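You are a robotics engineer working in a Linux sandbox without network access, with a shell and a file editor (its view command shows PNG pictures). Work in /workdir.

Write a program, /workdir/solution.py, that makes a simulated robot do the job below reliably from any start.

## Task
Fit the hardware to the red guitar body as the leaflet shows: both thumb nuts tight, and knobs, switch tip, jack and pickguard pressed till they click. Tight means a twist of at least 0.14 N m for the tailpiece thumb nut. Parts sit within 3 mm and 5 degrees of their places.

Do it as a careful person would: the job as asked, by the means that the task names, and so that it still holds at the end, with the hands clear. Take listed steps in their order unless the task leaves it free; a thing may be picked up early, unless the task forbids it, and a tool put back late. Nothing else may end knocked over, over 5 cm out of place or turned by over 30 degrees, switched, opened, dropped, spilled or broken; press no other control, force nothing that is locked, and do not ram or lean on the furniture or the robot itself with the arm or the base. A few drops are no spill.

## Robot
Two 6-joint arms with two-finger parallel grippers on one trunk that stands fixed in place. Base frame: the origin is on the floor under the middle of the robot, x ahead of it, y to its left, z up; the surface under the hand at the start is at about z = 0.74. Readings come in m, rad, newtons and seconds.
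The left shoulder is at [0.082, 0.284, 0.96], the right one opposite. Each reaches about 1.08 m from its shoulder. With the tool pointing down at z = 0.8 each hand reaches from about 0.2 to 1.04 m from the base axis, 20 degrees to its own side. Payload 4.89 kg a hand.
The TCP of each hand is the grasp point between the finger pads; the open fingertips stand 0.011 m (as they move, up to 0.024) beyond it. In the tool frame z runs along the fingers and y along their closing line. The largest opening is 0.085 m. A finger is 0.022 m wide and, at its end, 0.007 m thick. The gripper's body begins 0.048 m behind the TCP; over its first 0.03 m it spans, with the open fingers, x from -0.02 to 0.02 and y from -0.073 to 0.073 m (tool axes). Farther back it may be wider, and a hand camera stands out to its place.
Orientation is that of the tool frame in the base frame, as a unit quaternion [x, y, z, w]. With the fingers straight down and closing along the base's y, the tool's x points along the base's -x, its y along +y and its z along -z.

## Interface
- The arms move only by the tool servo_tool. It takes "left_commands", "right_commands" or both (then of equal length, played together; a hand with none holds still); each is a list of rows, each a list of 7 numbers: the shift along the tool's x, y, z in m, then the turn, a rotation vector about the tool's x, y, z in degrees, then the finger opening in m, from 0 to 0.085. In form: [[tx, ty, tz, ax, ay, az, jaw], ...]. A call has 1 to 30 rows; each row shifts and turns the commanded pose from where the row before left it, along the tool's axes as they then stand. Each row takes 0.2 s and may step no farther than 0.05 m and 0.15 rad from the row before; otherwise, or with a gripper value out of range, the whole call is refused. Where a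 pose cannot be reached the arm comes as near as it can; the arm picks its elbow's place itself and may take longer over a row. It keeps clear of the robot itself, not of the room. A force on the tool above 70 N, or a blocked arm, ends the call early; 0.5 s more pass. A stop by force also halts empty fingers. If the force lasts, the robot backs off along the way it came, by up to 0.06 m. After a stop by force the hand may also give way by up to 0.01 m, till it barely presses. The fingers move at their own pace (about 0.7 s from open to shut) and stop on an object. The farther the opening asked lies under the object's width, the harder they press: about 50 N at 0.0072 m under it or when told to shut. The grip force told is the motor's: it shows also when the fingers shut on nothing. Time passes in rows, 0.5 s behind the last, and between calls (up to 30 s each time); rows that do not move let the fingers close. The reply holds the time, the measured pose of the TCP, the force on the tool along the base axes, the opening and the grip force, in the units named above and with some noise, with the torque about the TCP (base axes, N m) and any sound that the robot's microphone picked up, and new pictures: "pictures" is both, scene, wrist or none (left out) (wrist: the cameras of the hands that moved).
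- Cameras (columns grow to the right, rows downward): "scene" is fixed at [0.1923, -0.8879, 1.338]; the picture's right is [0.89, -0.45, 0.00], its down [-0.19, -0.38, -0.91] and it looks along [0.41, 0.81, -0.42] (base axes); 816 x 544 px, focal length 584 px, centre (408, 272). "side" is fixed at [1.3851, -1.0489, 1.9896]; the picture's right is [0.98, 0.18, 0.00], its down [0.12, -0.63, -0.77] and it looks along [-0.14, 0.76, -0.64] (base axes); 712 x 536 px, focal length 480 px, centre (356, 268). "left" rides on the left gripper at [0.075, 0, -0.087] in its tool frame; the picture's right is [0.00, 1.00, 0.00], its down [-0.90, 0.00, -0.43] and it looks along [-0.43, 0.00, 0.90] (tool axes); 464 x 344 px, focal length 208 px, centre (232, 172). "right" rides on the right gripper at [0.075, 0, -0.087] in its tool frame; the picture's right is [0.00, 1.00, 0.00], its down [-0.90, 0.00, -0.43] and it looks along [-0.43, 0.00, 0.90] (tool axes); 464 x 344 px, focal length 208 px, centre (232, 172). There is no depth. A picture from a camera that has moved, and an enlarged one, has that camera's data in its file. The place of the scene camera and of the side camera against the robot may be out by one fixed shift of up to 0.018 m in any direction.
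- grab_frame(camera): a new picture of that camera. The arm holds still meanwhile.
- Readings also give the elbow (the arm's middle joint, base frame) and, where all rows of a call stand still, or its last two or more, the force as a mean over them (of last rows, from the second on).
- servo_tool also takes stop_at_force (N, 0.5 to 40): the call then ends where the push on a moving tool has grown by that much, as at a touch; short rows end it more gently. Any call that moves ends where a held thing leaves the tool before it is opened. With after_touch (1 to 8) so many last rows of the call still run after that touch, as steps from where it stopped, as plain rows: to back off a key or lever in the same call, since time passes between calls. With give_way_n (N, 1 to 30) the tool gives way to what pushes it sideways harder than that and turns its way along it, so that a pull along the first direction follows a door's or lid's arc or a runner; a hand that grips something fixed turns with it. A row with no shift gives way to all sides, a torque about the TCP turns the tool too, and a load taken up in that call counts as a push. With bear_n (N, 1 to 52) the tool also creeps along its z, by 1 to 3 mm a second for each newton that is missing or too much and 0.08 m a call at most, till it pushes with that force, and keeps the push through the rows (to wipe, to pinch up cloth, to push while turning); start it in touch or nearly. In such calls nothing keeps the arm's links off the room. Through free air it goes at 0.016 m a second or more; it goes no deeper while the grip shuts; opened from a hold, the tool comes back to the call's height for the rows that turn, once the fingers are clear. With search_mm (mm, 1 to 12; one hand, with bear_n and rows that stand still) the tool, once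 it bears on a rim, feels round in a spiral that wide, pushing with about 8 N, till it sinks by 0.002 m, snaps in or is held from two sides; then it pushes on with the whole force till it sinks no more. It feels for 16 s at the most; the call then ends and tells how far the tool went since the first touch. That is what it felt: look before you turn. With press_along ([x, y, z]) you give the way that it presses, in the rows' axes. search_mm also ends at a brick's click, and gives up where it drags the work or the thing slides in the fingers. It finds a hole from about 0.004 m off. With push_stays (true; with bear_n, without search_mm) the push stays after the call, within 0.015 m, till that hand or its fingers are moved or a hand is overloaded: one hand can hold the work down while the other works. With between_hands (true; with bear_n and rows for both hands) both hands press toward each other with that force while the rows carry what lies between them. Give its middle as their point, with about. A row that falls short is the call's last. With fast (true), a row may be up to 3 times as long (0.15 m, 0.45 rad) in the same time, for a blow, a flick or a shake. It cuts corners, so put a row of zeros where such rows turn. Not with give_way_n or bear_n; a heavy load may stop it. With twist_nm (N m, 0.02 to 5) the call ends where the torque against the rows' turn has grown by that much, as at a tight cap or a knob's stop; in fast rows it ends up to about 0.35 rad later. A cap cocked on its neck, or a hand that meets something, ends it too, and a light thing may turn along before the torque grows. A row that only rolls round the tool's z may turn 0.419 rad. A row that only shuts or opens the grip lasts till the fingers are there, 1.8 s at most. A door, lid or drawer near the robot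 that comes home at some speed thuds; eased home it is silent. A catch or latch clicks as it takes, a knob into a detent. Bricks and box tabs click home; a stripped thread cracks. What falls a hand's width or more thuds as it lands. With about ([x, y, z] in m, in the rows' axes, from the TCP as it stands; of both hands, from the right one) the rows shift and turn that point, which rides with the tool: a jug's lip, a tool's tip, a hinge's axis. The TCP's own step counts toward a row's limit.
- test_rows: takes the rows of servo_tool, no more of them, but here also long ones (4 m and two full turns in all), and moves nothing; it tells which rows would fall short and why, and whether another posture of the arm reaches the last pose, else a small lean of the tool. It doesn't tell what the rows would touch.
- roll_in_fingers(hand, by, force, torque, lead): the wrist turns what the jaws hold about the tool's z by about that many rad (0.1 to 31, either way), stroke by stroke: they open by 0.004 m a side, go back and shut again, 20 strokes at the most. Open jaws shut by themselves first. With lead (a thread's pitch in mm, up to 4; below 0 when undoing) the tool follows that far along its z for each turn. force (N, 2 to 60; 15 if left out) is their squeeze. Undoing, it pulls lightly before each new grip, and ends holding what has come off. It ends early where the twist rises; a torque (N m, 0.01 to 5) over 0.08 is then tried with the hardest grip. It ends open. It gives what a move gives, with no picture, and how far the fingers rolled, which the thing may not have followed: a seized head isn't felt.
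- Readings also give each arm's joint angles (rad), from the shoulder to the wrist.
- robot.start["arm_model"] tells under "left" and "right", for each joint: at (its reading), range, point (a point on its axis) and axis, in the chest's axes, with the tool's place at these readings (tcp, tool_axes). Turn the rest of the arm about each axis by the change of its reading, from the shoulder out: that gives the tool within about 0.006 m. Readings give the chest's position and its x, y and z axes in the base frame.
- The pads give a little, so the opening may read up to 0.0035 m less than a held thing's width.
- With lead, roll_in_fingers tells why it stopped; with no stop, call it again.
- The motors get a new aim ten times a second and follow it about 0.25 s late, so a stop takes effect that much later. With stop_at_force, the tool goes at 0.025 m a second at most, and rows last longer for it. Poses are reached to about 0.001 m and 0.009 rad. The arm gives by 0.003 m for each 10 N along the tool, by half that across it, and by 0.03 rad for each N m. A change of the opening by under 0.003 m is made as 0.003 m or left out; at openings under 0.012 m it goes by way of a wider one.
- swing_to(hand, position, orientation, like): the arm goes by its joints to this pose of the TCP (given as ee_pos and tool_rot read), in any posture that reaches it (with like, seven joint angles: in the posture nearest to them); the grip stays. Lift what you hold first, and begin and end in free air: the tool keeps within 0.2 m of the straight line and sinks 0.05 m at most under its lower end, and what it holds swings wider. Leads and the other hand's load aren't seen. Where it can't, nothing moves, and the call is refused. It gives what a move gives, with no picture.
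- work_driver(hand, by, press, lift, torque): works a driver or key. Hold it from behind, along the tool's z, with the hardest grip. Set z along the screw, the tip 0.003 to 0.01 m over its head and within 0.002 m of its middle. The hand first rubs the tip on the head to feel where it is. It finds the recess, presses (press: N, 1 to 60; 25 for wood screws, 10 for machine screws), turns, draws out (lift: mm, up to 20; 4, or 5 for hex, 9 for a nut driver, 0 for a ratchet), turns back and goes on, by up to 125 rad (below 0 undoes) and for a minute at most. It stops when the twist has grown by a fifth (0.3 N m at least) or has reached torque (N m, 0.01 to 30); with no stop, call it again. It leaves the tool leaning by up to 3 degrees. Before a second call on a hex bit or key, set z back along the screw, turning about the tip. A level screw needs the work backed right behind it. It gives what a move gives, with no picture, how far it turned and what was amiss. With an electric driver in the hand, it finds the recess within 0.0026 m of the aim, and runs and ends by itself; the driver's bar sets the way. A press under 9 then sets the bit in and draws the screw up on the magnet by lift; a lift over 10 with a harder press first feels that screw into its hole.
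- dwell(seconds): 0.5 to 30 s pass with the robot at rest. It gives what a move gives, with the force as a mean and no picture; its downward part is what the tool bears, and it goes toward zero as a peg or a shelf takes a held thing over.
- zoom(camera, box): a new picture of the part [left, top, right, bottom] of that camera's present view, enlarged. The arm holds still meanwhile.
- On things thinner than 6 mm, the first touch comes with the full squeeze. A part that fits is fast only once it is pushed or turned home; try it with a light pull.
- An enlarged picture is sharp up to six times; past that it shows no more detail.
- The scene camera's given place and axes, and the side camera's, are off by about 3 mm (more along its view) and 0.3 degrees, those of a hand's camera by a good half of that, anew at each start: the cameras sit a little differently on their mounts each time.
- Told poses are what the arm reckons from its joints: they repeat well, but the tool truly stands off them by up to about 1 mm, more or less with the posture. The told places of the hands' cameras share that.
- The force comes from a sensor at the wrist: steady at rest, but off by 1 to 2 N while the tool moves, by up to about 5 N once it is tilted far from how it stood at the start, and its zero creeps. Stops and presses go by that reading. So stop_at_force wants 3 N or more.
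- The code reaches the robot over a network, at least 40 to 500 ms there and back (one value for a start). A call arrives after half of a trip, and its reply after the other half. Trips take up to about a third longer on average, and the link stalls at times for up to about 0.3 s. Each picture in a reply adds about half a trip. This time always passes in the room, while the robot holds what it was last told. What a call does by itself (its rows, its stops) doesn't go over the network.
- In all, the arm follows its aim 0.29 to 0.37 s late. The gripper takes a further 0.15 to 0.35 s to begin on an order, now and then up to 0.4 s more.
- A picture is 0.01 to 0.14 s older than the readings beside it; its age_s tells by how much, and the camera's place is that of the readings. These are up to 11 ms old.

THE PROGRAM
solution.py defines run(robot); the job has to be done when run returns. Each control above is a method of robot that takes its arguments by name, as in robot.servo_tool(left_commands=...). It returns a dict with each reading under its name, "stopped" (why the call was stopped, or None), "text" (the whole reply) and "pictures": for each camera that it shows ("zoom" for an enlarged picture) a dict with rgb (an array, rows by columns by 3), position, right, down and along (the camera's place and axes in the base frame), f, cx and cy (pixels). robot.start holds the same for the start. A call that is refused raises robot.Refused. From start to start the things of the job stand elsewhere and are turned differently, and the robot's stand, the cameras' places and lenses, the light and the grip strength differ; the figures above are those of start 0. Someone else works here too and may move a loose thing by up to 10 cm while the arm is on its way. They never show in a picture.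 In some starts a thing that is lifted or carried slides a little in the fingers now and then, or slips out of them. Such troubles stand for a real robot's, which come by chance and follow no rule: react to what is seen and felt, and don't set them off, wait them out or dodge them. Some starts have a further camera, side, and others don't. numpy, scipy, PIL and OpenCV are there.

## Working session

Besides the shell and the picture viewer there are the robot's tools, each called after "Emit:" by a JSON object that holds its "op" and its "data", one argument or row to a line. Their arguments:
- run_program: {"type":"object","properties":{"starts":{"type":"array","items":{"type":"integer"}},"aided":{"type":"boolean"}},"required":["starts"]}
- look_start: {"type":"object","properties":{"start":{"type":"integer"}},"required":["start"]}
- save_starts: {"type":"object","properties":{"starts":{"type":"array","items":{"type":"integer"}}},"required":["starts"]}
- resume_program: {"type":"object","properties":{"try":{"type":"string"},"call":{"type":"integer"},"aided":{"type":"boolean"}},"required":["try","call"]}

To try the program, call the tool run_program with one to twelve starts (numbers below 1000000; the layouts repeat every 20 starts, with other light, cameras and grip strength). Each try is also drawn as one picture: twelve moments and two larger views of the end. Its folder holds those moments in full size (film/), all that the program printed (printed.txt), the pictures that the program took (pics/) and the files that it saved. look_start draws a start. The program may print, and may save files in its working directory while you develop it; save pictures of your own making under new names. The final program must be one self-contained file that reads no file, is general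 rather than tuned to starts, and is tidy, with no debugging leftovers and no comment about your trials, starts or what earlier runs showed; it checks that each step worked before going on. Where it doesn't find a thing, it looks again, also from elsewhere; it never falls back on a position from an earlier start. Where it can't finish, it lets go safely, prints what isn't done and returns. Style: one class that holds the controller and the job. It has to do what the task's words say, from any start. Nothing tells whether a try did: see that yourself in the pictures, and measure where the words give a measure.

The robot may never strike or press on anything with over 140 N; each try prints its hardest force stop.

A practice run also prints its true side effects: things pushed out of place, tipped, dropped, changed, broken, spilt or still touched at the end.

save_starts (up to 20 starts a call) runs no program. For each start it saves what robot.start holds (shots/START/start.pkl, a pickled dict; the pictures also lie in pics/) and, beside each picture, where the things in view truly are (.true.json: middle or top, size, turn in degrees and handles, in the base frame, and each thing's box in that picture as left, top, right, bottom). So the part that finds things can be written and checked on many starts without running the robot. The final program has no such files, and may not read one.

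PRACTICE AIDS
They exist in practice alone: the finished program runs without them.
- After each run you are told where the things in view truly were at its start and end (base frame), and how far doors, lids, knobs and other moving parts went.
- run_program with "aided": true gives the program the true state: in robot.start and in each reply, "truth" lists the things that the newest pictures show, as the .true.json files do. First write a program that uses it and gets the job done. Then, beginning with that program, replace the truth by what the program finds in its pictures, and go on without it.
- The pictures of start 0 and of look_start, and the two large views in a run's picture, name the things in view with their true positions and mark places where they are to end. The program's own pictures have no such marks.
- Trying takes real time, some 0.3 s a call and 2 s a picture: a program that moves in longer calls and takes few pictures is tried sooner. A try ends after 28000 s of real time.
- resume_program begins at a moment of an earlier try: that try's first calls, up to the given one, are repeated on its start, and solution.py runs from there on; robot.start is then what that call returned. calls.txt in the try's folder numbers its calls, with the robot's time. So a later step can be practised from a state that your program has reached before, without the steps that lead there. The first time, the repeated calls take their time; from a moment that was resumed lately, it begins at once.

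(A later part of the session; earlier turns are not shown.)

```bash
cd /workdir && cat src/a_geom.py src/b_draw.py
```

```text
"""Fits the hardware to the guitar body in the order of the leaflet.

Every part and the body have an edge model that is fitted to zoomed pictures
of the hand cameras. A part that lies badly is first pushed clear, set down
upright on the board or given to the other hand. Each part is measured again
in the fingers, lowered onto its place under force control, screwed down or
pressed till it clicks, and checked by eye before the next one is taken. At the
end the whole guitar is looked over once more.

Lengths are metres, except in the drawings of the parts, which are millimetres.
Poses are 4 x 4 matrices.
"""
import contextlib
import itertools
import re
from types import SimpleNamespace

import cv2
import numpy as np
from scipy import ndimage
from scipy.spatial import ConvexHull, cKDTree
from scipy.spatial.transform import Rotation

MM = 0.001
HANDS = ("left", "right")
SIDE = {"left": 1, "right": -1}
OTHER = {"left": "right", "right": "left"}
UP = np.array([0.0, 0.0, 1.0])
OPEN = 0.085
TABLE_HEIGHT = 0.74
UPRIGHT_REACH = 0.88
MAP_CORNER, MAP_SIZE = np.array([0.3, -0.8]), np.array([1000, 1600])
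DETOUR = 6
PUSH = 0.04
THIN = 6 * MM
NUT_TORQUE = 0.2
GREY = 150.0
TAKER_LOOKS = ((0, 0.035, -0.09), (0, -0.035, -0.09), (0, 0, -0.04))
WINDOW, PROBES, LEVELS = 32, 50, 5
CLEAR, GOOD_FIT = 0.26, 0.63
TROUBLES = (RuntimeError, ValueError, IndexError)


# ---------------------------------------------------------------- geometry

def frame(position=(0, 0, 0), rotation=None):
    pose = np.eye(4)
    pose[:3, 3] = position
    if rotation is not None:
        pose[:3, :3] = rotation
    return pose


def spin(vector):
    return cv2.Rodrigues(np.array(vector, float))[0]


def rotvec(rotation):
    return Rotation.from_matrix(rotation).as_rotvec()


def turn(axis, degrees):
    return spin(np.radians(degrees) * np.eye(3)["xyz".index(axis)])


def place(pose, points):
    return np.asarray(points) @ pose[:3, :3].T + pose[:3, 3]


def inverse(pose):
    return frame(-pose[:3, :3].T @ pose[:3, 3], pose[:3, :3].T)


def shifted(pose, shift):
    return frame(pose[:3, 3] + shift, pose[:3, :3])


def unit(vectors):
    vectors = np.asarray(vectors, float)
    return vectors / np.maximum(np.linalg.norm(vectors, axis=-1, keepdims=True), 1e-12)


def angle(a, b):
    return np.degrees(np.arccos(np.clip(unit(a) @ unit(b), -1, 1)))


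def aligning(a, b):
    """The smallest rotation that takes direction a to direction b."""
    axis = np.cross(a, b)
    if np.linalg.norm(axis) < 1e-9:
        axis = np.cross(a, [0.6, 0.7, 0.4])
    return spin(unit(axis) * np.radians(angle(a, b)))


def levelled(pose):
    return frame(pose[:3, 3], aligning(pose[:3, 2], UP) @ pose[:3, :3])


def heading_of(direction):
    return np.degrees(np.arctan2(direction[1], direction[0]))


def pointing_down(yaw=0.0, tilt=0.0):
    """Tool axes with the fingers down, leant away from the camera's side by tilt."""
    return turn("z", yaw) @ turn("y", 180 - tilt)


def sphere_points(count):
    k = np.arange(count) + 0.5
    z, around = 1 - 2 * k / count, k * np.pi * (3 - np.sqrt(5))
    return np.c_[np.sqrt(1 - z * z) * np.cos(around), np.sqrt(1 - z * z) * np.sin(around), z]


SIGHTS = sphere_points(200)


def direction_layer(directions):
    """Sorts level directions into eight classes, opposite ones alike."""
    return np.rint(np.arctan2(directions[..., 1], directions[..., 0]) * 8 / np.pi).astype(int) % 8


def project(view, points):
    local = place(inverse(view.pose), points)
    return view.f * local[..., :2] / np.maximum(local[..., 2:], 1e-3) + view.centre


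def on_level(view, pixels, height):
    """Where the rays through these pixels meet the level plane at that height."""
    local = (np.asarray(pixels, float) - view.centre) / view.f
    rays = local @ view.pose[:3, :2].T + view.pose[:3, 2]
    return view.pose[:3, 3] + rays * (height - view.pose[2, 3]) / np.minimum(rays[..., 2:], -1e-3)


def sample(image, pixels):
    pixels = (pixels - 0.5).astype(np.float32)
    return cv2.remap(image, pixels[..., 0], pixels[..., 1], cv2.INTER_LINEAR,
                     borderMode=cv2.BORDER_REPLICATE).astype(np.float32)


def coloured(rgb, low, high):
    """Which pixels lie within bounds on hue, saturation and value."""
    hsv = cv2.cvtColor(rgb.astype(np.float32) / 255.01, cv2.COLOR_RGB2HSV)
    return ((hsv >= low) & (np.minimum(hsv, (360, 1, 1)) <= high)).all(axis=2)


def cord_coloured(rgb):
    """Strong colours other than the browns of the table and the amber of the knobs."""
    return coloured(rgb, (0, 0.55, 0.2), (8, 1, 1)) | coloured(rgb, (44, 0.55, 0.2), (360, 1, 1))


def level_grid(low, high, spacing, height):
    return np.dstack(np.meshgrid(np.arange(low[0], high[0], spacing), np.arange(low[1], high[1], spacing), height))


def lattice(low, high, spacing):
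    axes = [np.linspace(a, b, int(np.ceil((b - a) / spacing)) + 1) for a, b in zip(low, high)]
    return np.stack(np.meshgrid(*axes), axis=-1).reshape(-1, len(axes))


def box_skin(low, high, spacing):
    grid = lattice(low, high, spacing)
    return grid[(np.isclose(grid, low) | np.isclose(grid, high)).any(axis=1)]


def in_boxes(points, boxes, margin=0.0):
    points = points[..., None, :]
    return ((points > boxes[:, 0] - margin) & (points < boxes[:, 1] + margin)).all(axis=-1).any(axis=-1)


def convex(corners):
    centre = (corners.min(axis=0) + corners.max(axis=0)) / 2
    return SimpleNamespace(corners=corners, centre=centre, radius=np.linalg.norm(corners - centre, axis=1).max(),
                           planes=np.unique(ConvexHull(corners).equations.round(7), axis=0))


def moved(pose, shape):
    normals = shape.planes[:, :3] @ pose[:3, :3].T
    return SimpleNamespace(centre=place(pose, shape.centre), radius=shape.radius,
                           planes=np.c_[normals, shape.planes[:, 3] - normals @ pose[:3, 3]])


def hidden(points, eye, shape, margin=0.0):
    """Which points a convex shape, grown by margin, hides from the eye."""
    rays, offset = unit(points - eye), shape.centre - eye
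    result = offset @ offset - (rays @ offset) ** 2 < (shape.radius + 2 * abs(margin)) ** 2
    normals, levels = shape.planes[:, :3], shape.planes[:, 3] - margin
    start = points[result] @ normals.T + levels
    rate = normals @ eye + levels - start
    cut = -start / np.where(np.abs(rate) < 1e-12, 1e-12, rate)
    enter = np.where(rate < 0, cut, 0.0).max(axis=1)
    leave = np.where(rate > -1e-12, cut, 1.0).min(axis=1)
    result[result] = np.maximum(enter, 0) < np.minimum(leave, 1)
    return result


# ---------------------------------------------------------------- drawing tools

def circle(diameter, at=(0, 0), sides=None):
    sides = sides or (32 if diameter > 10 else 16)
    around = np.arange(sides) * 2 * np.pi / sides
    return np.c_[np.cos(around), np.sin(around)] * diameter / 2 + at


def oblong(length, width, radius=0.0, at=(0, 0)):
    corners = np.array([[1, 1], [-1, 1], [-1, -1], [1, -1]]) * [length / 2 - radius, width / 2 - radius]
    if not radius:
        return corners + at
    steps = 6 if length > 95 else 3
    arcs = [(k + np.linspace(0, 1, steps + 1)) * np.pi / 2 for k in range(4)]
    return np.vstack([c + radius * np.c_[np.cos(a), np.sin(a)] for c, a in zip(corners, arcs)]) + at


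def at_height(outline, z):
    return np.c_[outline, np.full(len(outline), float(z))]


def solid(*levels, sharp=None):
    """A body through outlines given as (z, outline) from below; sharp lists the rims that show."""
    rings = [at_height(outline, z) for z, outline in levels]
    ahead = [np.roll(ring, -1, axis=0) for ring in rings]
    walls = [unit(np.cross(ahead[i] - rings[i], rings[i + 1] - rings[i])) for i in range(len(rings) - 1)]
    faces = [np.tile(-UP, (len(rings[0]), 1))] + walls + [np.tile(UP, (len(rings[0]), 1))]
    sharp = (0, len(rings) - 1) if sharp is None else sharp
    edges = [(ring, ahead[i], faces[i], faces[i + 1], np.full(len(ring), i in sharp))
             for i, ring in enumerate(rings)]
    for i, wall in enumerate(walls):
        before = np.roll(wall, 1, axis=0)
        edges.append((rings[i], rings[i + 1], before, wall, (before * wall).sum(axis=1) < 0.6))
    return SimpleNamespace(edges=edges, corners=np.vstack(rings))


def block(outline, low, high, sharp=None):
    return solid((low, outline), (high, outline), sharp=sharp)


def rod(diameter, low, high, at=(0, 0), sides=None, sharp=None):
    return block(circle(diameter, at, sides), low, high, sharp)


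def lathed(*levels, sharp=None):
    """A round body through (z, diameter) pairs."""
    return solid(*[(z, circle(diameter, sides=32)) for z, diameter in levels], sharp=sharp)


def mark(outline, z, facing=1):
    """An outline that shows on a flat face, as the mouth of a hole does."""
    ring = at_height(outline, z)
    normal = np.tile(facing * UP, (len(ring), 1))
    edges = [(ring, np.roll(ring, -1, axis=0), normal, normal, np.ones(len(ring), bool))]
    return SimpleNamespace(edges=edges, corners=None)


def pocket(outline, sides=None):
    """The rim of a cavity in the face z = 0, or its first few sides."""
    ring = at_height(outline, 0)
    ahead = np.roll(ring, -1, axis=0)
    edge = (ring, ahead, np.tile(UP, (len(ring), 1)), unit(np.cross(UP, ahead - ring)), np.ones(len(ring), bool))
    return SimpleNamespace(edges=[tuple(column[:sides] for column in edge)], corners=None)


def placed(piece, rotation, shift=(0, 0, 0)):
    pose = frame(shift, rotation)
    edges = [(place(pose, start), place(pose, end), first @ rotation.T, second @ rotation.T, crease)
             for start, end, first, second, crease in piece.edges]
    return SimpleNamespace(edges=edges, corners=None if piece.corners is None else place(pose, piece.corners))


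def edge_model(pieces, spacing=1.0):
    """Points along all edges of a drawing, each with its direction, its two faces and the length it counts for."""
    columns = []
    for owner, piece in enumerate(pieces):
        weight = 2.5 if piece.corners is None and len(piece.edges[0][0]) <= 16 else 1
        for start, end, first, second, crease in piece.edges:
            length = np.linalg.norm(end - start, axis=1)
            count = np.ceil(length / spacing - 0.2).astype(int).clip(1)
            k = np.repeat(np.arange(len(start)), count)
            share = np.concatenate([(np.arange(n) + 0.5) / n for n in count])[:, None]
            columns.append(((start[k] + share * (end - start)[k]) * MM, unit(end - start)[k], first[k],
                            second[k], crease[k], weight * (length / count)[k] * MM, np.full(len(k), owner)))
    names = ("points", "tangents", "first", "second", "crease", "length", "owner")
    model = SimpleNamespace(**{n: np.concatenate(c) for n, c in zip(names, zip(*columns))})
    model.solids = {i: convex(p.corners * MM) for i, p in enumerate(pieces) if p.corners is not None}
    return model


def visible_edges(model, eye, blockers=()):
    """Indices of the model's points that show as edges from the eye (model axes)."""
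    sight = unit(eye - model.points)
    first, second = (sight * model.first).sum(axis=1), (sight * model.second).sum(axis=1)
    shows = ((first > 0) != (second > 0)) | (model.crease & (np.minimum(first, second) > 0.15))
    shows &= np.abs((sight * model.tangents).sum(axis=1)) < 0.97
    index = np.flatnonzero(shows)
    for owner, shape in model.solids.items():
        index = index[(model.owner[index] == owner) | ~hidden(model.points[index], eye, shape, -0.15 * MM)]
    for shape in blockers:
        index = index[~hidden(model.points[index], eye, shape, 0.5 * MM)]
    return index


def skin_of(model, spacing=1.5 * MM):
    """Points all over the surface of a model's solids."""
    points = [model.points[np.isin(model.owner, list(model.solids))][::2]]
    for shape in model.solids.values():
        low, high = shape.corners.min(axis=0), shape.corners.max(axis=0)
        grid = lattice(low + 0.2 * MM, high - 0.2 * MM, spacing)
        depth = (grid @ shape.planes[:, :3].T + shape.planes[:, 3]).max(axis=1)
        points.append(grid[(depth <= 0) & (depth > -spacing)])
    return np.vstack(points)


# ---------------------------------------------------------------- the hand

def fingertip_reach(opening):
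    """How far the fingertips stand beyond the TCP."""
    return np.sqrt(0.057 ** 2 - (opening / 2 - 0.006) ** 2) - 0.0331


def hand_boxes(opening):
    """The hand as boxes (low corner, high corner) in tool axes; the first four are the fingers."""
    inner, tip = opening / 2 / MM, fingertip_reach(opening) / MM
    halves = [((-11, inner, tip - 37.5), (11, inner + 7, tip)),
              ((-8, inner + 7, tip - 37.5), (8, inner + 13.5, tip - 6)),
              ((-20, inner, tip - 62), (20, inner + 33, tip - 37))]
    boxes = [np.sort(np.array(half) * [1, sign, 1], axis=0) for half in halves for sign in (1, -1)]
    wide = 64 + inner / 4
    boxes += [((-20, -wide, -86), (20, wide, -48)), ((-56, -45, -135), (38, 45, -86)),
              ((38, -16, -135), (100, 16, -84)), ((-46, -46, -240), (46, 46, -135))]
    return np.array(boxes, float) * MM


def hand_points(opening):
    """Points on the fingers' lower ends, close together, and on the rest of the hand, farther apart."""
    boxes = hand_boxes(opening)
    fingers = [box_skin(np.maximum(low, high - [1, 1, 0.021]), high, 3.6 * MM) for low, high in boxes[:4]]
    return np.vstack(fingers), np.vstack([box_skin(low, high, 14 * MM) for low, high in boxes[4:]])


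def pad_drawing():
    """The two finger pads at the largest opening, in tool axes."""
    arc = np.linspace(0, np.pi / 2, 5)
    corner = np.c_[6.3 + 4.65 * np.cos(arc), 5.95 + 4.65 * np.sin(arc)]
    profile = np.vstack([[(10.95, -26.7)], corner, corner[::-1] * [-1, 1], [(-10.95, -26.7)]])
    pad = solid((42.7, profile), (44.3, profile), (49.4, profile), sharp=(1, 2))
    return [placed(pad, np.array([[1.0, 0, 0], [0, 0, sign], [0, 1, 0]])) for sign in (1, -1)]
```

```bash
cd /workdir && cat src/c_parts.py
```

```text
# ---------------------------------------------------------------- the guitar and its hardware
# The body's axes: x toward the neck, y away from the control cavity, z = 0 on its face.

BOARD_LEVEL, TABLE_LEVEL = -38 * MM, -47 * MM
BOARD_OUTLINE = oblong(800, 320, at=(11, -20))
FIXTURES = [(oblong(30, 29, at=(291, -45)), 13), *[(oblong(9, 25, at=(x, -119)), 17) for x in (310, 342)]]
BODY_OUTLINE = np.array([
    (-169, 0), (-165, -68), (-152, -102), (-130, -124), (-96, -130), (-48, -126), (0, -116), (48, -106),
    (136, -110), (156, -102), (161, -86), (143, -64), (146, -45), (172, -34), (174, -4), (172, 30),
    (186, 58), (189, 78), (160, 95), (132, 102), (88, 97), (48, 87), (24, 89), (-12, 102), (-52, 120),
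    (-84, 125), (-112, 122), (-136, 110), (-156, 84), (-167, 52)], float)
GUARD_OUTLINE = np.array([
    (-59.5, 17.4), (-58.9, 10.8), (-55.1, 3.6), (-50.2, -2.1), (-43.8, -6.8), (-35.2, -11.2), (-25.9, -14.7),
    (-15.3, -18.0), (-5.2, -20.3), (8.1, -22.5), (25.5, -24.0), (39.1, -23.8), (47.1, -22.9), (55.2, -21.0),
    (60.3, -17.7), (61.5, -13.8), (60.2, -7.2), (56.0, 4.4), (55.9, 14.8), (54.5, 19.2), (49.4, 22.3),
    (40.7, 23.8), (29.0, 24.4), (-2.5, 24.1), (-31.4, 24.6), (-45.1, 24.2), (-56.1, 22.0)])
STRINGS = (np.arange(6) - 2.5) * 10.22
SHAFTS, LEVER = (-45, -12, 21), 50


def body_drawing():
    pieces = [pocket(oblong(34.7, 84.6, 6.15, (x, 0))) for x in (-3.9, 86.2)]
    pieces += [pocket(oblong(114.5, 21.5, at=(-69.1, -89))), pocket(oblong(44, 51.9, at=(136.4, 0)), 3),
               mark(circle(16, (-142, -20)), 0), mark(circle(4.7, (44.2, -71.1)), 0),
               mark(circle(4.7, (104.3, -71.1)), 0)]
    for sign in (1, -1):
        post, stud = (-44, 37.05 * sign), (-88, 41.1 * sign)
        pieces += [mark(circle(16.4, post), 5.1), rod(3.7, 5.1, 14.7, post, sharp=()),
                   mark(circle(14.3, stud), 3.2), rod(5.9, 3.2, 21.3, stud, sharp=())]
    return pieces


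def board_drawing():
    level = BOARD_LEVEL / MM
    return [mark(BOARD_OUTLINE, level)] + [block(outline, level, level + height) for outline, height in FIXTURES]


def stand_drawing(height):
    """The leaflet on its stand, about the middle of its lower edge, up to a height on the page."""
    page = block(oblong(420, height, at=(0, height / 2)), -0.5, 0, sharp=(1,))
    if height < 297:
        page.edges = [tuple(column[1:] for column in page.edges[1])]
    return [placed(page, turn("x", 63), (0, 0, 3))]


def part_drawings():
    """Each kind of part upright about its middle, with its length along x."""
    case = oblong(84.4, 34.45, 6.65)
    pickup = [solid((-12.25, oblong(82, 32, 5.5)), (-10.5, case), (10, case), (12.25, oblong(83.2, 33.25, 6.05)),
                    sharp=(1, 3))] + [mark(circle(5.25, (x, 0)), 13.15) for x in STRINGS]
    bar = oblong(87, 13, 4)
    bridge = [solid((-6.5, bar), (1.4, bar), (2.4, oblong(85, 11, 3)), sharp=(0,))]
    bridge += [solid((2.4, oblong(9.05, 5.8, at=(x, 0))), (6.2, oblong(9.05, 0.3, at=(x, 0))), sharp=(0,))
               for x in STRINGS]
    bar, face = oblong(99.4, 17.5, 7.9), oblong(96.2, 14.3, 6.3)
    tailpiece = [solid((-5.6, face), (-4.1, bar), (4.2, bar), (5.7, face), sharp=(1,))]
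    guard = [block(GUARD_OUTLINE, 5.5, 8, sharp=(1,))]
    for sign in (1, -1):
        bridge += [mark(circle(4.15, (37.07 * sign, 0)), z, facing) for z, facing in ((2.4, 1), (-6.5, -1))]
        tailpiece += [mark(circle(6.35, (41 * sign, 0)), z, facing) for z, facing in ((5.7, 1), (-5.6, -1))]
        tailpiece += [placed(mark(circle(2.4, (x, -0.6 * sign), 8), 8.75), turn("x", 90 * sign)) for x in STRINGS]
        peg = (30 * sign, 0)
        guard += [mark(circle(5.85, peg), 8.4), rod(9, -1, 5.5, peg, sharp=(0,)), rod(4.8, -8.5, -1, peg, sharp=())]
    nut = [lathed((-5.5, 19.7), (-4.75, 21.2), (4.75, 21.2), (5.5, 19.7)),
           mark(circle(6.55), 5.5), mark(circle(6.55), -5.5, -1)]
    jack = [rod(15.8, -13.2, 4.4, sharp=(0,)), lathed((4.4, 30), (6.2, 32.15), (7.5, 19), sharp=(1,)),
            rod(17.1, 7.5, 13.45, sides=6), mark(circle(6.15), 13.45)]
    plate = [block(oblong(113, 21), -15.2, -1.2, sharp=(0,)), block(oblong(132.1, 29.3, 12.3), -1.2, 0, sharp=(1,)),
             rod(9.75, 0, 6.3, (LEVER, 0), sharp=(1,)), rod(3.2, 6.3, 13.1, (LEVER, 0), sharp=(1,))]
    plate += [rod(5.7, 2.4, 11.7, (x, 0), sharp=(1,)) for x in SHAFTS]
    knob = [lathed((-8, 20.6), (-7.1, 22.15), (-1.6, 22.4), (6.45, 20.2), (8, 17.15), sharp=(1, 4)),
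            mark(circle(6.2), -8, -1)]
    tip = [lathed((-7.85, 10.45), (-5.65, 11.8), (4.9, 11.8), (7.85, 6.15)), mark(circle(3.55), -7.85, -1)]
    plug = [rod(14.3, -14, 13), rod(12.5, -19, -14), rod(6.3, -49, -19, sharp=()), rod(7, 13, 22, sharp=())]
    return {"black pickup": pickup, "cream pickup": pickup, "bridge": bridge, "tailpiece": tailpiece,
            "thumb nut": nut, "jack": jack, "control plate": plate, "knob": knob, "switch tip": tip,
            "pickguard": guard, "patch plug": plug}


def pinch(rotation, middle, width, span, length=0.0, step=0.0, cost=0.0, offsets=(0,)):
    """Where the pads may close on a part: along the y of these axes, about middle.

    They meet it between the heights in span, over length along x; the second
    pad's place lies higher than the first's by step. The pads' middle may lie
    off the part's by any of the offsets.
    """
    patch = lattice((-length / 2, 0, span[0]), (length / 2, 0, span[1]), 2.0)
    return SimpleNamespace(pose=frame(np.array(middle) * MM, rotation), width=width * MM, cost=cost,
                           patches=[(patch + sign * step / 2 * UP) * MM for sign in (1, -1)], offsets=offsets)


def bar_pinches(width, span, places, thickness=None):
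    """Across a bar's sides and, for one that lies on its side, across its top and bottom."""
    pinches = [pinch(np.eye(3), (x, 0, 0), width, span, 24, cost=abs(x) / 25) for x in places]
    if thickness:
        low, high = thickness
        pinches += [pinch(turn("x", 90), (x, 0, (low + high) / 2), high - low, (2 - width / 2, width / 2 - 2), 24,
                          cost=2 + abs(x) / 25) for x in places]
    return pinches


def round_pinches(width, span, cost=0.0):
    return [pinch(turn("z", around), (0, 0, 0), width, span, cost=cost, offsets=(0, 3, -3, 6, -6))
            for around in range(0, 180, 15)]


def end_pinch(height, radius):
    """Across the two ends of a round part that lies on its side."""
    return [pinch(turn("x", 90), (0, 0, 0), height, (-radius, radius), 2 * radius, offsets=(0, 3, -3, 6, -6, 9, -9))]


def edge_pinch(middle, width, thickness, skew, cost):
    """Across the edges of a thin plate, askew by so many degrees."""
    lean = np.radians(skew)
    return pinch(turn("x", skew), middle, width * np.cos(lean) + thickness * abs(np.sin(lean)), (-1, 1),
                 step=width * np.sin(lean), cost=cost + abs(skew) / 4)


def plate_pinches():
    """Across the control plate's edges, askew if need be, and across the box under it, between the shafts."""
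    pinches = bar_pinches(29.2, (-1.5, 0), (0, 15, -15, 30, -30)) + bar_pinches(21, (-14, -3), (4.5, -28.5), (-15.2, 0))
    return pinches + [edge_pinch((x, 0, -0.6), 29.2, 1.2, skew, abs(x) / 25)
                      for x in (0, 15, -15) for skew in (10, -10, 20, -20)]


def guard_pinches():
    """Across the pickguard's long edges, a little askew if need be, and across both its pegs."""
    pinches = [pinch(turn("z", 90), (0, 0, 0), 69, (-1, 5), cost=2)]
    for x, skew in itertools.product((-28, -20, -10, 0, 12, 25), range(-15, 16, 5)):
        curved = np.interp(min(x + 11, 30), *GUARD_OUTLINE[1:12].T)
        pinches.append(edge_pinch((x, (24.3 + curved) / 2, 6.75), 24.3 - curved, 2.5, skew, abs(x - 10) / 25))
    return pinches


def grip_row(pose, width, cost, approach=None, span=None):
    """The tool's pose and opening once the fingers are shut, and before, if they turn the part in shutting."""
    return pose, width, cost, pose if approach is None else approach, span or width


def guard_face_grips():
    """The pickguard mostly leans on one edge. These grips take the raised edge by its faces and swing it up."""
    for x, sign, slant, swing, side in itertools.product((-25, -10, 5, 20, 35), (1, -1), (0, 25, -25),
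                                                         (0, 8, 16, 24), (0, 180)):
        edge = 24.3 if sign > 0 else np.interp(x, *GUARD_OUTLINE[1:15].T)
        axes = turn("z", slant) @ turn("x", 90 * sign) @ turn("z", side)
        pose = frame(np.array([x, edge - 14 * sign, 6.75]) * MM - fingertip_reach(0) * axes[:, 2], axes)
        hinge = frame((0, -24 * sign * MM, 6.75 * MM))
        span = 6 * MM + 2 * (abs(edge) + 24) * MM * np.sin(np.radians(swing))
        yield grip_row(pose, 2.5 * MM, 3 + abs(x) / 40 + abs(slant) / 25 + swing / 12,
                       hinge @ frame(rotation=turn("x", swing * sign)) @ inverse(hinge) @ pose, span)


def pinch_grips(pinches, skin):
    """All tool poses, in the part's axes, in which the pads get a fair bite on it."""
    for spot in pinches:
        tip, boxes = fingertip_reach(spot.width), hand_boxes(spot.width + 1.6 * MM)[:7]
        for lean, side in itertools.product(range(0, 360, 15), (0, 180)):
            axes = turn("y", lean) @ turn("z", side)
            patches = [patch @ axes for patch in spot.patches]
            nearest = max(patch[:, 2].min() for patch in patches)
            shifts = np.array([(x * MM, 0, nearest + depth * MM - tip) for x in spot.offsets
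                               for depth in (2, 2.7, 3.5, 4.5, 5.5, 7, 9, 12)])
            inside = [patch - shifts[:, None] for patch in patches]
            bites = np.min([np.minimum(np.minimum(tip - p[..., 2], 0.012 - np.abs(p[..., 0])),
                                       p[..., 2] - tip + 0.036).max(axis=1) for p in inside], axis=0)
            points = place(inverse(spot.pose), skin) @ axes
            points = points[(np.abs(points[:, 1]) > spot.width / 2 + 0.8 * MM) | (points[:, 2] < nearest - 0.03)]
            struck = in_boxes(points[::3] - shifts[:, None], boxes).any(axis=1)
            for shift, bite in zip(shifts[~struck], bites[~struck]):
                if bite > 1.5 * MM:
                    yield grip_row(spot.pose @ frame(axes @ shift, axes), spot.width,
                                   spot.cost + 12 * MM / min(bite, 9 * MM) + abs(shift[0]) / 0.02)


def grip_table(kind):
    rows = [*pinch_grips(kind.pinches, kind.skin), *(guard_face_grips() if kind.name == "pickguard" else ())]
    return SimpleNamespace(**dict(zip(("pose", "width", "cost", "approach", "span"), map(np.array, zip(*rows)))))


def bar_attitudes(rolls, pitches, step, period):
    return np.array([turn("z", yaw) @ turn("y", pitch) @ turn("x", roll)
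                     for roll, pitch, yaw in itertools.product(rolls, pitches, np.arange(0, period, step))])


def round_attitudes(count, spins=(0,)):
    return np.array([aligning(UP, axis) @ turn("z", around)
                     for axis in [UP, -UP, *sphere_points(count)] for around in spins])


def unlike(kind, one, other):
    """Whether two attitudes of a part differ clearly, its symmetries aside."""
    if kind.round:
        return all(angle(one @ same[:, 2], other[:, 2]) > 20 for same in kind.turns)
    return all(np.trace((one @ same).T @ other) < 1 + 2 * np.cos(np.radians(20)) for same in kind.turns)


def shape_of(name, drawing, spacing=1.0, **traits):
    """All that is needed to look for a thing in pictures."""
    model = edge_model(drawing, spacing)
    corners = np.vstack([shape.corners for shape in model.solids.values()])
    radius = np.linalg.norm(corners, axis=1).max()
    shown = visible_edges(model, np.array([0.2, 0.2, 1]) * (0.25 + 3 * radius))
    traits = {"turns": [np.eye(3)], "round": False, "corners": corners, **traits}
    return SimpleNamespace(name=name, drawing=drawing, model=model, radius=radius, outlines={},
                           edge_length=model.length[shown].sum(), **traits)


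def catalogue():
    """The kinds of loose thing.

    colour bounds hue, saturation and value; turns are a part's symmetries; rolls
    are the ways a long part mostly lies; entry is the way from the first touch
    to the seat; presses are the places along it for pushing it home; steady is
    the lean (degrees) from which it falls back upright; cocks weighs the risk
    of seating it with a leaning hand.
    """
    half = [np.eye(3), turn("z", 180)]
    white, places = ((0, 0, 0.6), (360, 0.25, 1)), (0, 10, -10, 20, -20)
    pickup = dict(pinches=bar_pinches(34.3, (-10, 11.5), (0, 12, -12, 22, -22), (-12.25, 13)), turns=half,
                  rolls=(0, 90, 180), entry=14.5)
    hexagon = [pinch(turn("z", around), (0, 0, 0), 14.8, (8, 13.4), 6) for around in (0, 60, 120)]
    kinds = {
        "black pickup": dict(colour=((0, 0, 0), (360, 1, 0.52)), **pickup),
        "cream pickup": dict(colour=((10, 0.04, 0.55), (100, 0.5, 1)), **pickup),
        "bridge": dict(pinches=bar_pinches(13, (-6, 1.5), places, (-6.5, 6.3)), turns=half, rolls=(0, 90, 180),
                       entry=9.6, colour=((0, 0, 0), (360, 0.8, 1))),
        "tailpiece": dict(pinches=bar_pinches(17.6, (-5, 3.7), places, (-5.5, 5.5)), turns=half, rolls=(0, 90),
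                          entry=18, upright_bias=0.14),
        "thumb nut": dict(pinches=round_pinches(21, (-4.7, 4.7)) + end_pinch(11, 6), round=True, entry=7, screws=True,
                          turns=[np.eye(3), turn("x", 180)], upright_bias=0, steady=30),
        "jack": dict(pinches=hexagon + round_pinches(32, (4.4, 6.4), 2) + round_pinches(15.7, (-13, 0), 2),
                     round=True, entry=18, clicks=True),
        "control plate": dict(pinches=plate_pinches(), rolls=(0, 25, -25, 72, -72, 135, -135), entry=14),
        "knob": dict(pinches=round_pinches(22, (-7, 4)) + end_pinch(16, 5.5), round=True, entry=11, clicks=True,
                     steady=30, colour=((24, 0.42, 0.45), (56, 1, 1))),
        "switch tip": dict(pinches=round_pinches(11.8, (-5.6, 4.9)) + end_pinch(15.7, 2), round=True, entry=9,
                           clicks=True, cocks=8, colour=white),
        "pickguard": dict(pinches=guard_pinches(), rolls=(0, 16, -16, 32, -32, 50, -50, 180), entry=7.5, clicks=True,
                          presses=(0, 0.03, -0.03), colour=white),
        "patch plug": dict(pinches=[], round=True, colour=((0, 0.45, 0.2), (360, 1, 1)), upright_bias=0)}
    defaults = dict(clicks=False, screws=False, presses=(0,), steady=10, cocks=1, upright_bias=0.05,
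                    colour=((0, 0, 0), (360, 0.55, 1)))
    for name, drawing in part_drawings().items():
        kind = kinds[name] = shape_of(name, drawing, **{**defaults, **kinds[name]})
        kind.skin = skin_of(kind.model)
        kind.press_points = at_height([(x, 0) for x in kind.presses], kind.corners[:, 2].max())
        kind.grips = grip_table(kind) if kind.pinches else None
        if name == "patch plug":
            kind.likely = kind.possible = bar_attitudes((90,), (0,), 4, 360)
        elif kind.round:
            kind.likely = round_attitudes(60)
            kind.possible = round_attitudes(300, (0, 20, 40) if name == "jack" else (0,))
        else:
            kind.likely = bar_attitudes(kind.rolls, (0,), 4, 360 // len(kind.turns))
            kind.possible = bar_attitudes(range(0, 360, 15), (0, 11, -11, 22, -22), 3, 360 // len(kind.turns))
        kind.propped = kind.likely
        if not kind.round:
            leaning = bar_attitudes((0, 16, -16), (0, 11, -11, 20, -20), 4, 360 // len(kind.turns))
            kind.propped = np.vstack([kind.likely, leaning])
        kind.upright = kind.possible[kind.possible[:, 2, 2] > kind.possible[:, 2, 2].max() - 1e-4]
    return kinds


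def leaflet():
    """The steps in their order: the kind of part and its seat, in the body's axes."""
    across, plate = turn("z", 90), np.array([-69.1, -89, 1.5])
    seats = [("black pickup", (-3.9, 0, -2.6), across), ("cream pickup", (86.2, 0, -2.6), across),
             ("bridge", (-44, 0, 11.8), across), ("tailpiece", (-88, 0, 9), across),
             ("thumb nut", (-88, 41.1, 20), None), ("thumb nut", (-88, -41.1, 20), None),
             ("jack", (-142, -20, -4.5), None), ("control plate", plate, None)]
    seats += [("knob", plate + (x, 0, 10), None) for x in SHAFTS]
    seats += [("switch tip", plate + (LEVER, 0, 13.5), None), ("pickguard", (74.25, -71.1, 1), None)]
    return [(name, frame(np.array(position) * MM, rotation)) for name, position, rotation in seats]
```

```bash
cd /workdir && cat src/d_robot.py src/e_fit.py
```

```text
class GuitarJob:
    """Controls both arms and does the job. A step that goes wrong raises RuntimeError and is tried anew."""

    def __init__(self, robot):
        self.robot = robot
        self.state = dict(robot.start)
        self.jaw = dict.fromkeys(HANDS, OPEN)
        self.held = dict.fromkeys(HANDS)
        self.mount = {hand: inverse(self.tool(hand)) @ self.camera_pose(robot.start["pictures"][hand])
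                      for hand in HANDS}
        self.lens = {hand: robot.start["pictures"][hand] for hand in HANDS}
        self.correction = {hand: np.eye(4) for hand in HANDS}
        self.balance = {hand: np.ones(3) for hand in HANDS}
        self.kinds = catalogue()
        self.steps = [SimpleNamespace(kind=self.kinds[name], seat=seat, fitted=None, placed=None, hand=None, fast=False)
                      for name, seat in leaflet()]
        self.sightings, self.loose, self.mistaken, self.tried_grips = [], [], [], []
        self.body = self.bench = self.terrain = None
        self.body_skin = skin_of(edge_model(body_drawing()))
        self.slab = convex(lattice((-0.2, -0.14, -0.04), (0.2, 0.14, -0.001), 1.0))
        self.clutter = {}
        self.calibrated = dict.fromkeys(HANDS, False)
        self.body_doubted, self.lost = False, SimpleNamespace(kind=None, point=np.zeros(3))
        self.scans, self.stale = dict.fromkeys(HANDS, 0), set(HANDS)
        self.vain_searches = self.detours = 0
        self.reachable, self.seatings = {}, {}

    # ------------------------------------------------------------ the arms

    def call(self, control, **arguments):
        try:
            reply = getattr(self.robot, control)(**arguments)
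        except self.robot.Refused as refusal:
            raise RuntimeError(f"{control} was refused: {refusal}") from refusal
        self.listen(reply["text"])
        self.state.update(reply)
        for hand in HANDS:
            if self.held[hand] and "left the tool" in (reply["stopped"] or "") and hand + "_commands" in arguments:
                self.held[hand].gone = True
        return reply

    def listen(self, text):
        """A snap tells that the part nearest to the fingers has come fast, a pop that it has come loose."""
        sounds = re.findall("snap|click|pop", " ".join(re.findall("^heard.*", text, re.MULTILINE)))
        if sounds and self.body is not None:
            tips = np.array([place(self.tool(hand), (0, 0, 0.02)) for hand in HANDS])
            steps = [step for step in self.steps if step.kind.clicks]
            gaps = [np.linalg.norm(tips - (self.body @ step.seat)[:3, 3], axis=1).min() for step in steps]
            if min(gaps) < 0.08:
                steps[int(np.argmin(gaps))].fast = sounds[-1] != "pop"

    def tool(self, hand):
        return frame(self.state[hand + "_ee_pos"], Rotation.from_quat(self.state[hand + "_tool_rot"]).as_matrix())

    def opening(self, hand):
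        return float(np.clip(self.state[hand + "_opening"], 0, OPEN))

    def shoulder(self, hand):
        return self.forward(hand, self.robot.start["arm_model"][hand]["at"])[1][0]

    def forward(self, hand, joints):
        """The tool's pose at these joint angles, and a point on each joint's axis with its direction."""
        arm = self.robot.start["arm_model"][hand]
        link = frame(self.state["chest position"], np.transpose(self.state["chest axes"]))
        points, axes = [], []
        for point, axis, change in zip(np.array(arm["point"]), np.array(arm["axis"]), np.subtract(joints, arm["at"])):
            points.append(place(link, point))
            axes.append(link[:3, :3] @ axis)
            rotation = spin(axis * change)
            link = link @ frame(point - rotation @ point, rotation)
        return link @ frame(arm["tcp"], np.transpose(arm["tool_axes"])), np.array(points), np.array(axes)

    def solve(self, hand, goal):
        """Joint angles for a tool pose, well inside their ranges and away from singular postures, or None."""
        arm = self.robot.start["arm_model"][hand]
        low, high = np.transpose(arm["range"])
        joints = np.array(arm["at"])
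        pose, points, axes = self.forward(hand, joints)
        if np.linalg.norm(goal[:3, 3] - 0.24 * goal[:3, 2] - points[0]) > 1.03:
            return None
        x = pose[:3, :3].T @ aligning(goal[:3, 2], pose[:3, 2]) @ goal[:3, 0]
        joints[6] += np.arctan2(x[1], x[0]) * np.sign(axes[6] @ pose[:3, 2])
        for _ in range(20):
            pose, points, axes = self.forward(hand, joints)
            error = np.r_[goal[:3, 3] - pose[:3, 3], 0.3 * rotvec(goal[:3, :3] @ pose[:3, :3].T)]
            if np.linalg.norm(error) < 0.3 * MM:
                joints[6] = (joints[6] + np.pi) % (2 * np.pi) - np.pi
                inside = np.all((high == low) | ((joints > low + 0.15) & (joints < high - 0.15)))
                return joints if inside and joints[3] > 0.25 and 0.45 < joints[5] < np.pi - 0.45 else None
            jacobian = np.c_[np.cross(axes, pose[:3, 3] - points), 0.3 * axes].T
            step = jacobian.T @ np.linalg.solve(jacobian @ jacobian.T + 1e-5 * np.eye(6), error)
            joints = joints + step * min(1, 0.5 / np.abs(step).max())
            joints[3] = max(joints[3], 0.1)
        return None

    def servo(self, hand, poses, rest=0, **options):
        """Runs the tool through poses, one a row, and then rests; stops early where a call is stopped."""
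        path = [self.tool(hand)] + list(poses)
        steps = [inverse(a) @ b for a, b in zip(path, path[1:])] + [np.eye(4)] * rest
        rows = [[*step[:3, 3].tolist(), *np.degrees(rotvec(step[:3, :3])).tolist(), float(self.jaw[hand])]
                for step in steps]
        for first in range(0, len(rows), 30):
            reply = self.call("servo_tool", **{hand + "_commands": rows[first:first + 30]}, **options)
            if reply["stopped"]:
                break
        return reply

    @staticmethod
    def line(start, goal, pace):
        """Poses along the straight way to the goal, at most pace apart."""
        shift, turned = goal[:3, 3] - start[:3, 3], rotvec(goal[:3, :3] @ start[:3, :3].T)
        count = int(max(np.linalg.norm(shift) / pace, np.linalg.norm(turned) / 0.13)) + 1
        return [frame(start[:3, 3] + share * shift, spin(share * turned) @ start[:3, :3])
                for share in np.arange(1, count + 1) / count]

    def through(self, corners, pace):
        return [pose for a, b in zip(corners, corners[1:]) if not np.allclose(a, b) for pose in self.line(a, b, pace)]

    def go(self, hand, poses, rest=1):
        """Moves through free air and makes sure that the tool got there."""
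        reply = self.servo(hand, poses, rest)
        if reply["stopped"]:
            raise RuntimeError(f"the {hand} hand was stopped: {reply['stopped']}")
        if self.missed(hand, poses[-1]) > 6 * MM:
            self.servo(hand, self.line(self.tool(hand), poses[-1], 0.02), 2)
            if self.missed(hand, poses[-1]) > 6 * MM:
                raise RuntimeError(f"the {hand} hand fell short of its goal")

    def missed(self, hand, goal):
        error = inverse(self.tool(hand)) @ goal
        return np.linalg.norm(error[:3, 3]) + 0.05 * np.linalg.norm(rotvec(error[:3, :3]))

    def glide(self, hand, goal, pace=0.02):
        self.go(hand, self.line(self.tool(hand), goal, pace))

    def settle(self, hand, goal):
        """Brings the tool exactly to a nearby goal."""
        for _ in range(4):
            self.go(hand, self.line(self.tool(hand), goal, 0.01), rest=3)
            if self.missed(hand, goal) < 0.25 * MM:
                break

    def feel(self, hand, goal, force, pace=1 * MM):
        """Creeps toward the goal and tells whether a touch ended the move."""
        reply = self.servo(hand, self.line(self.tool(hand), goal, pace), rest=1, stop_at_force=force)
        return bool(reply["stopped"])

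    def ease_off(self, hand):
        """Takes the load off the tool, which would else spring forward as the fingers open."""
        for _ in range(6):
            tool, force = self.tool(hand), np.array(self.state[hand + "_force"])
            if np.linalg.norm(force) < 6.5:
                break
            give = 0.12 * MM * (force + tool[:3, 2] * (force @ tool[:3, 2]))
            self.servo(hand, self.line(tool, shifted(tool, give), 3 * MM), rest=2)

    def bear_down(self, hand, force, **options):
        self.servo(hand, [], rest=10, bear_n=force, press_along=(self.tool(hand)[:3, :3].T @ -UP).tolist(), **options)
        self.ease_off(hand)

    def set_jaw(self, hand, opening):
        self.jaw[hand] = float(np.clip(opening, 0, OPEN))
        self.servo(hand, [], rest=3)

    def within_reach(self, hand, pose):
        """The pose, drawn in toward the shoulder as far as it takes for the arm to reach it."""
        outward = (pose[:3, 3] - self.shoulder(hand)) * (1, 1, 0)
        pulls = np.arange(0, np.linalg.norm(outward) - 0.72, 0.01)
        poses = (shifted(pose, -pull * unit(outward)) for pull in pulls)
        return next((one for one in poses if self.solve(hand, one) is not None), pose)

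    def way_to(self, hand, goal):
        """Poses along the straight way to the goal, in which the tool turns as the joints would turn it."""
        start, joints = self.tool(hand), np.array(self.state[hand + "_joint angles"])
        target = self.solve(hand, goal)
        if target is None:
            raise RuntimeError(f"the {hand} hand cannot reach its goal")
        shift, change = goal[:3, 3] - start[:3, 3], target - joints
        count = int(max(np.linalg.norm(shift) / 0.04, np.abs(change).max() / 0.125)) + 1
        return [start] + [frame(start[:3, 3] + share * shift, self.forward(hand, joints + share * change)[0][:3, :3])
                          for share in np.arange(1, count) / count] + [goal]

    def travel(self, hand, goal, margin=12 * MM):
        """Goes to the goal over everything on the way, no higher than need be."""
        way, level = self.way_to(hand, goal), 0.0
        for _ in range(4):
            across = [self.within_reach(hand, shifted(pose, max(level - pose[2, 3], 0) * UP)) for pose in way]
            probes = np.array(self.through(across, 0.01))
            lack = margin - self.room_on_way(hand, probes)
            if lack.max() < 0.5 * MM:
                break
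            level = max(level, (probes[:, 2, 3] + lack).max())
        low = self.room_on_way(hand, goal[None])[0] < 0
        self.go(hand, self.through([way[0], across[0]], 0.025) + self.through(across, 0.045)
                + ([] if low else self.through([across[-1], goal], 0.025)), rest=2)
        if low and self.feel(hand, goal, 7, 5 * MM):
            self.bumped(hand)

    def bumped(self, hand):
        """Maps something unknown under the fingers, till the table is searched again, and gives up the move."""
        tips = place(self.tool(hand), (0, 0, 0.02))
        lump = tips + lattice((-0.025, -0.025, 0), (0.025, 0.025, 0), 2.5 * MM)
        self.clutter["bumps"] = np.vstack([self.clutter.get("bumps", lump), lump])
        self.stale.add(self.side_of(tips))
        self.map_terrain()
        raise RuntimeError(f"something is in the way of the {hand} hand")

    def park(self, hand):
        """Takes the empty hand up and out to its own side."""
        goal = frame((0.42, 0.56 * SIDE[hand], self.bench[2, 3] + 0.25), pointing_down())
        if self.missed(hand, goal) > 0.02:
            self.travel(hand, goal, 0.04)

    def use(self, hand):
        self.park(OTHER[hand])

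    # ------------------------------------------------------------ the hand cameras

    @staticmethod
    def camera_pose(picture):
        axes = np.c_[picture["right"], picture["down"], picture["along"]]
        return frame(picture["position"], Rotation.from_matrix(axes).as_matrix())

    def camera(self, hand, tool):
        """The hand's camera at a tool pose, without a picture."""
        lens = self.lens[hand]
        return SimpleNamespace(pose=tool @ self.mount[hand] @ self.correction[hand], f=lens["f"],
                               centre=np.array([lens["cx"], lens["cy"]]), size=np.array(lens["rgb"].shape[1::-1]))

    def hand_shapes(self, hand, tool):
        return [moved(tool, convex(lattice(low, high, 1.0))) for low, high in hand_boxes(self.opening(hand))[:7]]

    def zoom(self, hand, box):
        picture = self.call("zoom", camera=hand, box=[int(round(side)) for side in box])["pictures"]["zoom"]
        told = self.camera_pose(picture)
        tool = told @ inverse(self.mount[hand])
        return SimpleNamespace(rgb=picture["rgb"], pose=told @ self.correction[hand], f=picture["f"],
                               centre=np.array([picture["cx"], picture["cy"]]), tool=tool, hand=hand,
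                               blockers=self.hand_shapes(hand, tool), blurred={}, edges=None)

    def zoom_on(self, hand, points, border=6 * MM):
        """An enlarged picture that takes in these points, with a border round them."""
        camera = self.camera(hand, self.tool(hand))
        pixels = project(camera, points).clip(0, camera.size)
        low, high = pixels.min(axis=0), pixels.max(axis=0)
        extent = high - low + 2 * border * camera.f / np.linalg.norm(np.mean(points, axis=0) - camera.pose[:3, 3])
        half = camera.size / 2 * np.clip((extent / camera.size).max(), 1 / 6, 1)
        middle = ((low + high) / 2).clip(half, camera.size - half)
        return self.zoom(hand, np.r_[middle - half, middle + half])

    def calibrate(self, hand):
        """Finds how the camera sits on its mount from where it sees the open finger pads."""
        back = inverse(self.mount[hand] @ self.correction[hand])
        pads = edge_model([placed(pad, back[:3, :3], back[:3, 3] / MM) for pad in pad_drawing()])
        camera = self.camera(hand, self.tool(hand))
        views = [self.zoom_on(hand, place(camera.pose, shape.corners), 4 * MM) for shape in pads.solids.values()]
        for view in views:
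            view.pose, view.blockers = np.eye(4), []
        prior = (np.eye(4), np.eye(3), (3, 3, 3, 0.12, 0.12, 0.12))
        fits = [self.fit(pads, frame(shift * MM), views, (4, 2.5, 1.6, 1, 0.6, 0.4, 0.25), prior)
                for shift in lattice((-6, -6, -6), (6, 6, 6), 3.0)]
        scores = [self.agreement(pads, pose, views)[0] for pose in fits]
        if max(scores) > 0.62:
            self.correction[hand] = self.correction[hand] @ inverse(fits[int(np.argmax(scores))])
        return max(scores) > 0.62

    # ------------------------------------------------------------ fitting models to pictures

    @staticmethod
    def smoothed(view, step):
        if step not in view.blurred:
            view.blurred[step] = cv2.GaussianBlur(np.ascontiguousarray(view.rgb), (0, 0), 0.75 * step)
        return view.blurred[step]

    @staticmethod
    def edges_in(view, model, pose):
        """Indices of the model's edge points that lie in the picture and show."""
        back = inverse(pose)
        blockers = [moved(back, shape) for shape in view.blockers]
        index = visible_edges(model, place(back, view.pose[:3, 3]), blockers)
        pixels = project(view, place(pose, model.points[index]))
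        return index[((pixels > 3) & (pixels < np.array(view.rgb.shape[1::-1]) - 3)).all(axis=1)]

    @staticmethod
    def covered(views, pose, shapes):
        """Copies of the pictures in which these shapes, at this pose, hide what lies behind them."""
        blockers = [moved(pose, shape) for shape in shapes]
        return [SimpleNamespace(**{**vars(view), "blockers": view.blockers + blockers}) for view in views]

    def match_edges(self, view, model, pose, index, reach):
        """Looks across each model edge, as far as reach, for the picture's edge.

        Gives the points, their gaps to the edges found (m), the gaps' gradients
        with respect to the points, and how clear each edge is (0 to 1).
        """
        points = place(pose, model.points[index])
        local = place(inverse(view.pose), points)
        pixels = project(view, points)
        along = unit(project(view, points + 1e-4 * model.tangents[index] @ pose[:3, :3].T) - pixels)
        across = along[:, ::-1] * [1, -1]
        grain = local[:, 2] / view.f
        span = max(reach / np.median(grain), 2.0)
        step = int(2 ** np.clip(np.round(np.log2(span / 7)), 0, 3))
        offsets = np.arange(-np.ceil(span / step) - 2, np.ceil(span / step) + 3) * step
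        line = pixels[:, None] + offsets[:, None] * across[:, None]
        image = self.smoothed(view, step)
        profile = sum(sample(image, line + k * step * along[:, None]) for k in (-1.5, 0, 1.5)) / 3
        light = np.linalg.norm(profile[:, 1:-1], axis=2)
        slope = np.linalg.norm(profile[:, 2:] - profile[:, :-2], axis=2) / np.sqrt(0.25 + light / 300)
        left, middle, right = slope[:, :-2], slope[:, 1:-1], slope[:, 2:]
        clear = np.where((middle >= left) & (middle > right), middle ** 2 / (middle ** 2 + 14 ** 2), 0)
        bias = np.exp(-1.5 * (offsets[2:-2] / span) ** 2) * (middle + 1) ** 0.15
        best = np.arange(len(points)), (clear * bias).argmax(axis=1)
        bend = np.minimum(left[best] - 2 * middle[best] + right[best], -1e-6)
        found = offsets[2:-2][best[1]] + step * np.clip(0.5 * (left[best] - right[best]) / bend, -0.5, 0.5)
        gradient = np.c_[across, -(across * local[:, :2]).sum(axis=1) / local[:, 2]] @ view.pose[:3, :3].T
        return SimpleNamespace(points=points, gap=found * grain, gradient=gradient, clear=clear[best],
                               length=model.length[index], grain=grain)

    @staticmethod
    def normal_equations(match, jacobian, reach):
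        """Robust least squares terms; each 4 mm of edge counts as one reading."""
        noise = 0.3 * reach + 0.3 * match.grain
        weight = match.clear * match.length / (4 * MM) / noise ** 2 / (1 + (match.gap / noise) ** 2) ** 1.5
        return jacobian.T @ (jacobian * weight[:, None]), jacobian.T @ (weight * match.gap)

    def fit(self, model, pose, views, reaches=(2.5, 1.6, 1.0, 0.6, 0.4), prior=None):
        """Refines a pose by the pictures' edges.

        prior is (pose, axes, spreads): the expected pose, and its spread in three
        shifts (mm) and three turns (degrees) about those axes.
        """
        expected, axes, spreads = prior or (pose, np.eye(3), (8, 8, 8, 20, 20, 20))
        scaled = np.kron(np.eye(2), axes.T) / (np.array(spreads) * np.repeat([MM, np.pi / 180], 3))[:, None]
        stiffness = scaled.T @ scaled
        for reach in reaches:
            shown = [self.edges_in(view, model, pose) for view in views]
            for _ in range(3):
                error = np.r_[expected[:3, 3] - pose[:3, 3], rotvec(expected[:3, :3] @ pose[:3, :3].T)]
                lhs, rhs = stiffness.copy(), stiffness @ error
                for view, index in zip(views, shown):
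                    if len(index):
                        match = self.match_edges(view, model, pose, index, reach * MM)
                        jacobian = np.c_[match.gradient, np.cross(match.points - pose[:3, 3], match.gradient)]
                        a, b = self.normal_equations(match, jacobian, reach * MM)
                        lhs, rhs = lhs + a, rhs + b
                change = 1.3 * np.linalg.solve(lhs, rhs)
                pose = frame(pose[:3, 3] + change[:3], spin(change[3:]) @ pose[:3, :3])
        return pose

    def best_fit(self, model, seeds, views, reaches, spreads=(8, 8, 8, 20, 20, 20)):
        """Refines each of the seeds and returns the best result: the share of its edges confirmed, and its pose."""
        poses = [self.fit(model, seed, views, reaches, (seed, np.eye(3), spreads)) for seed in seeds]
        return max(((self.agreement(model, pose, views)[0], pose) for pose in poses), key=lambda one: one[0])

    def agreement(self, model, pose, views):
        """The share of the model's visible edges that the pictures confirm, and their length per view."""
        confirmed = total = 0.0
        for view in views:
            index = self.edges_in(view, model, pose)
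            if len(index):
                match = self.match_edges(view, model, pose, index, 0.5 * MM)
                near = np.exp(-0.5 * (match.gap / (0.2 * MM + 0.55 * match.grain)) ** 2)
                confirmed += (match.length * match.clear * near).sum()
                total += match.length.sum()
        return confirmed / max(total, 1e-9), total / len(views)
```

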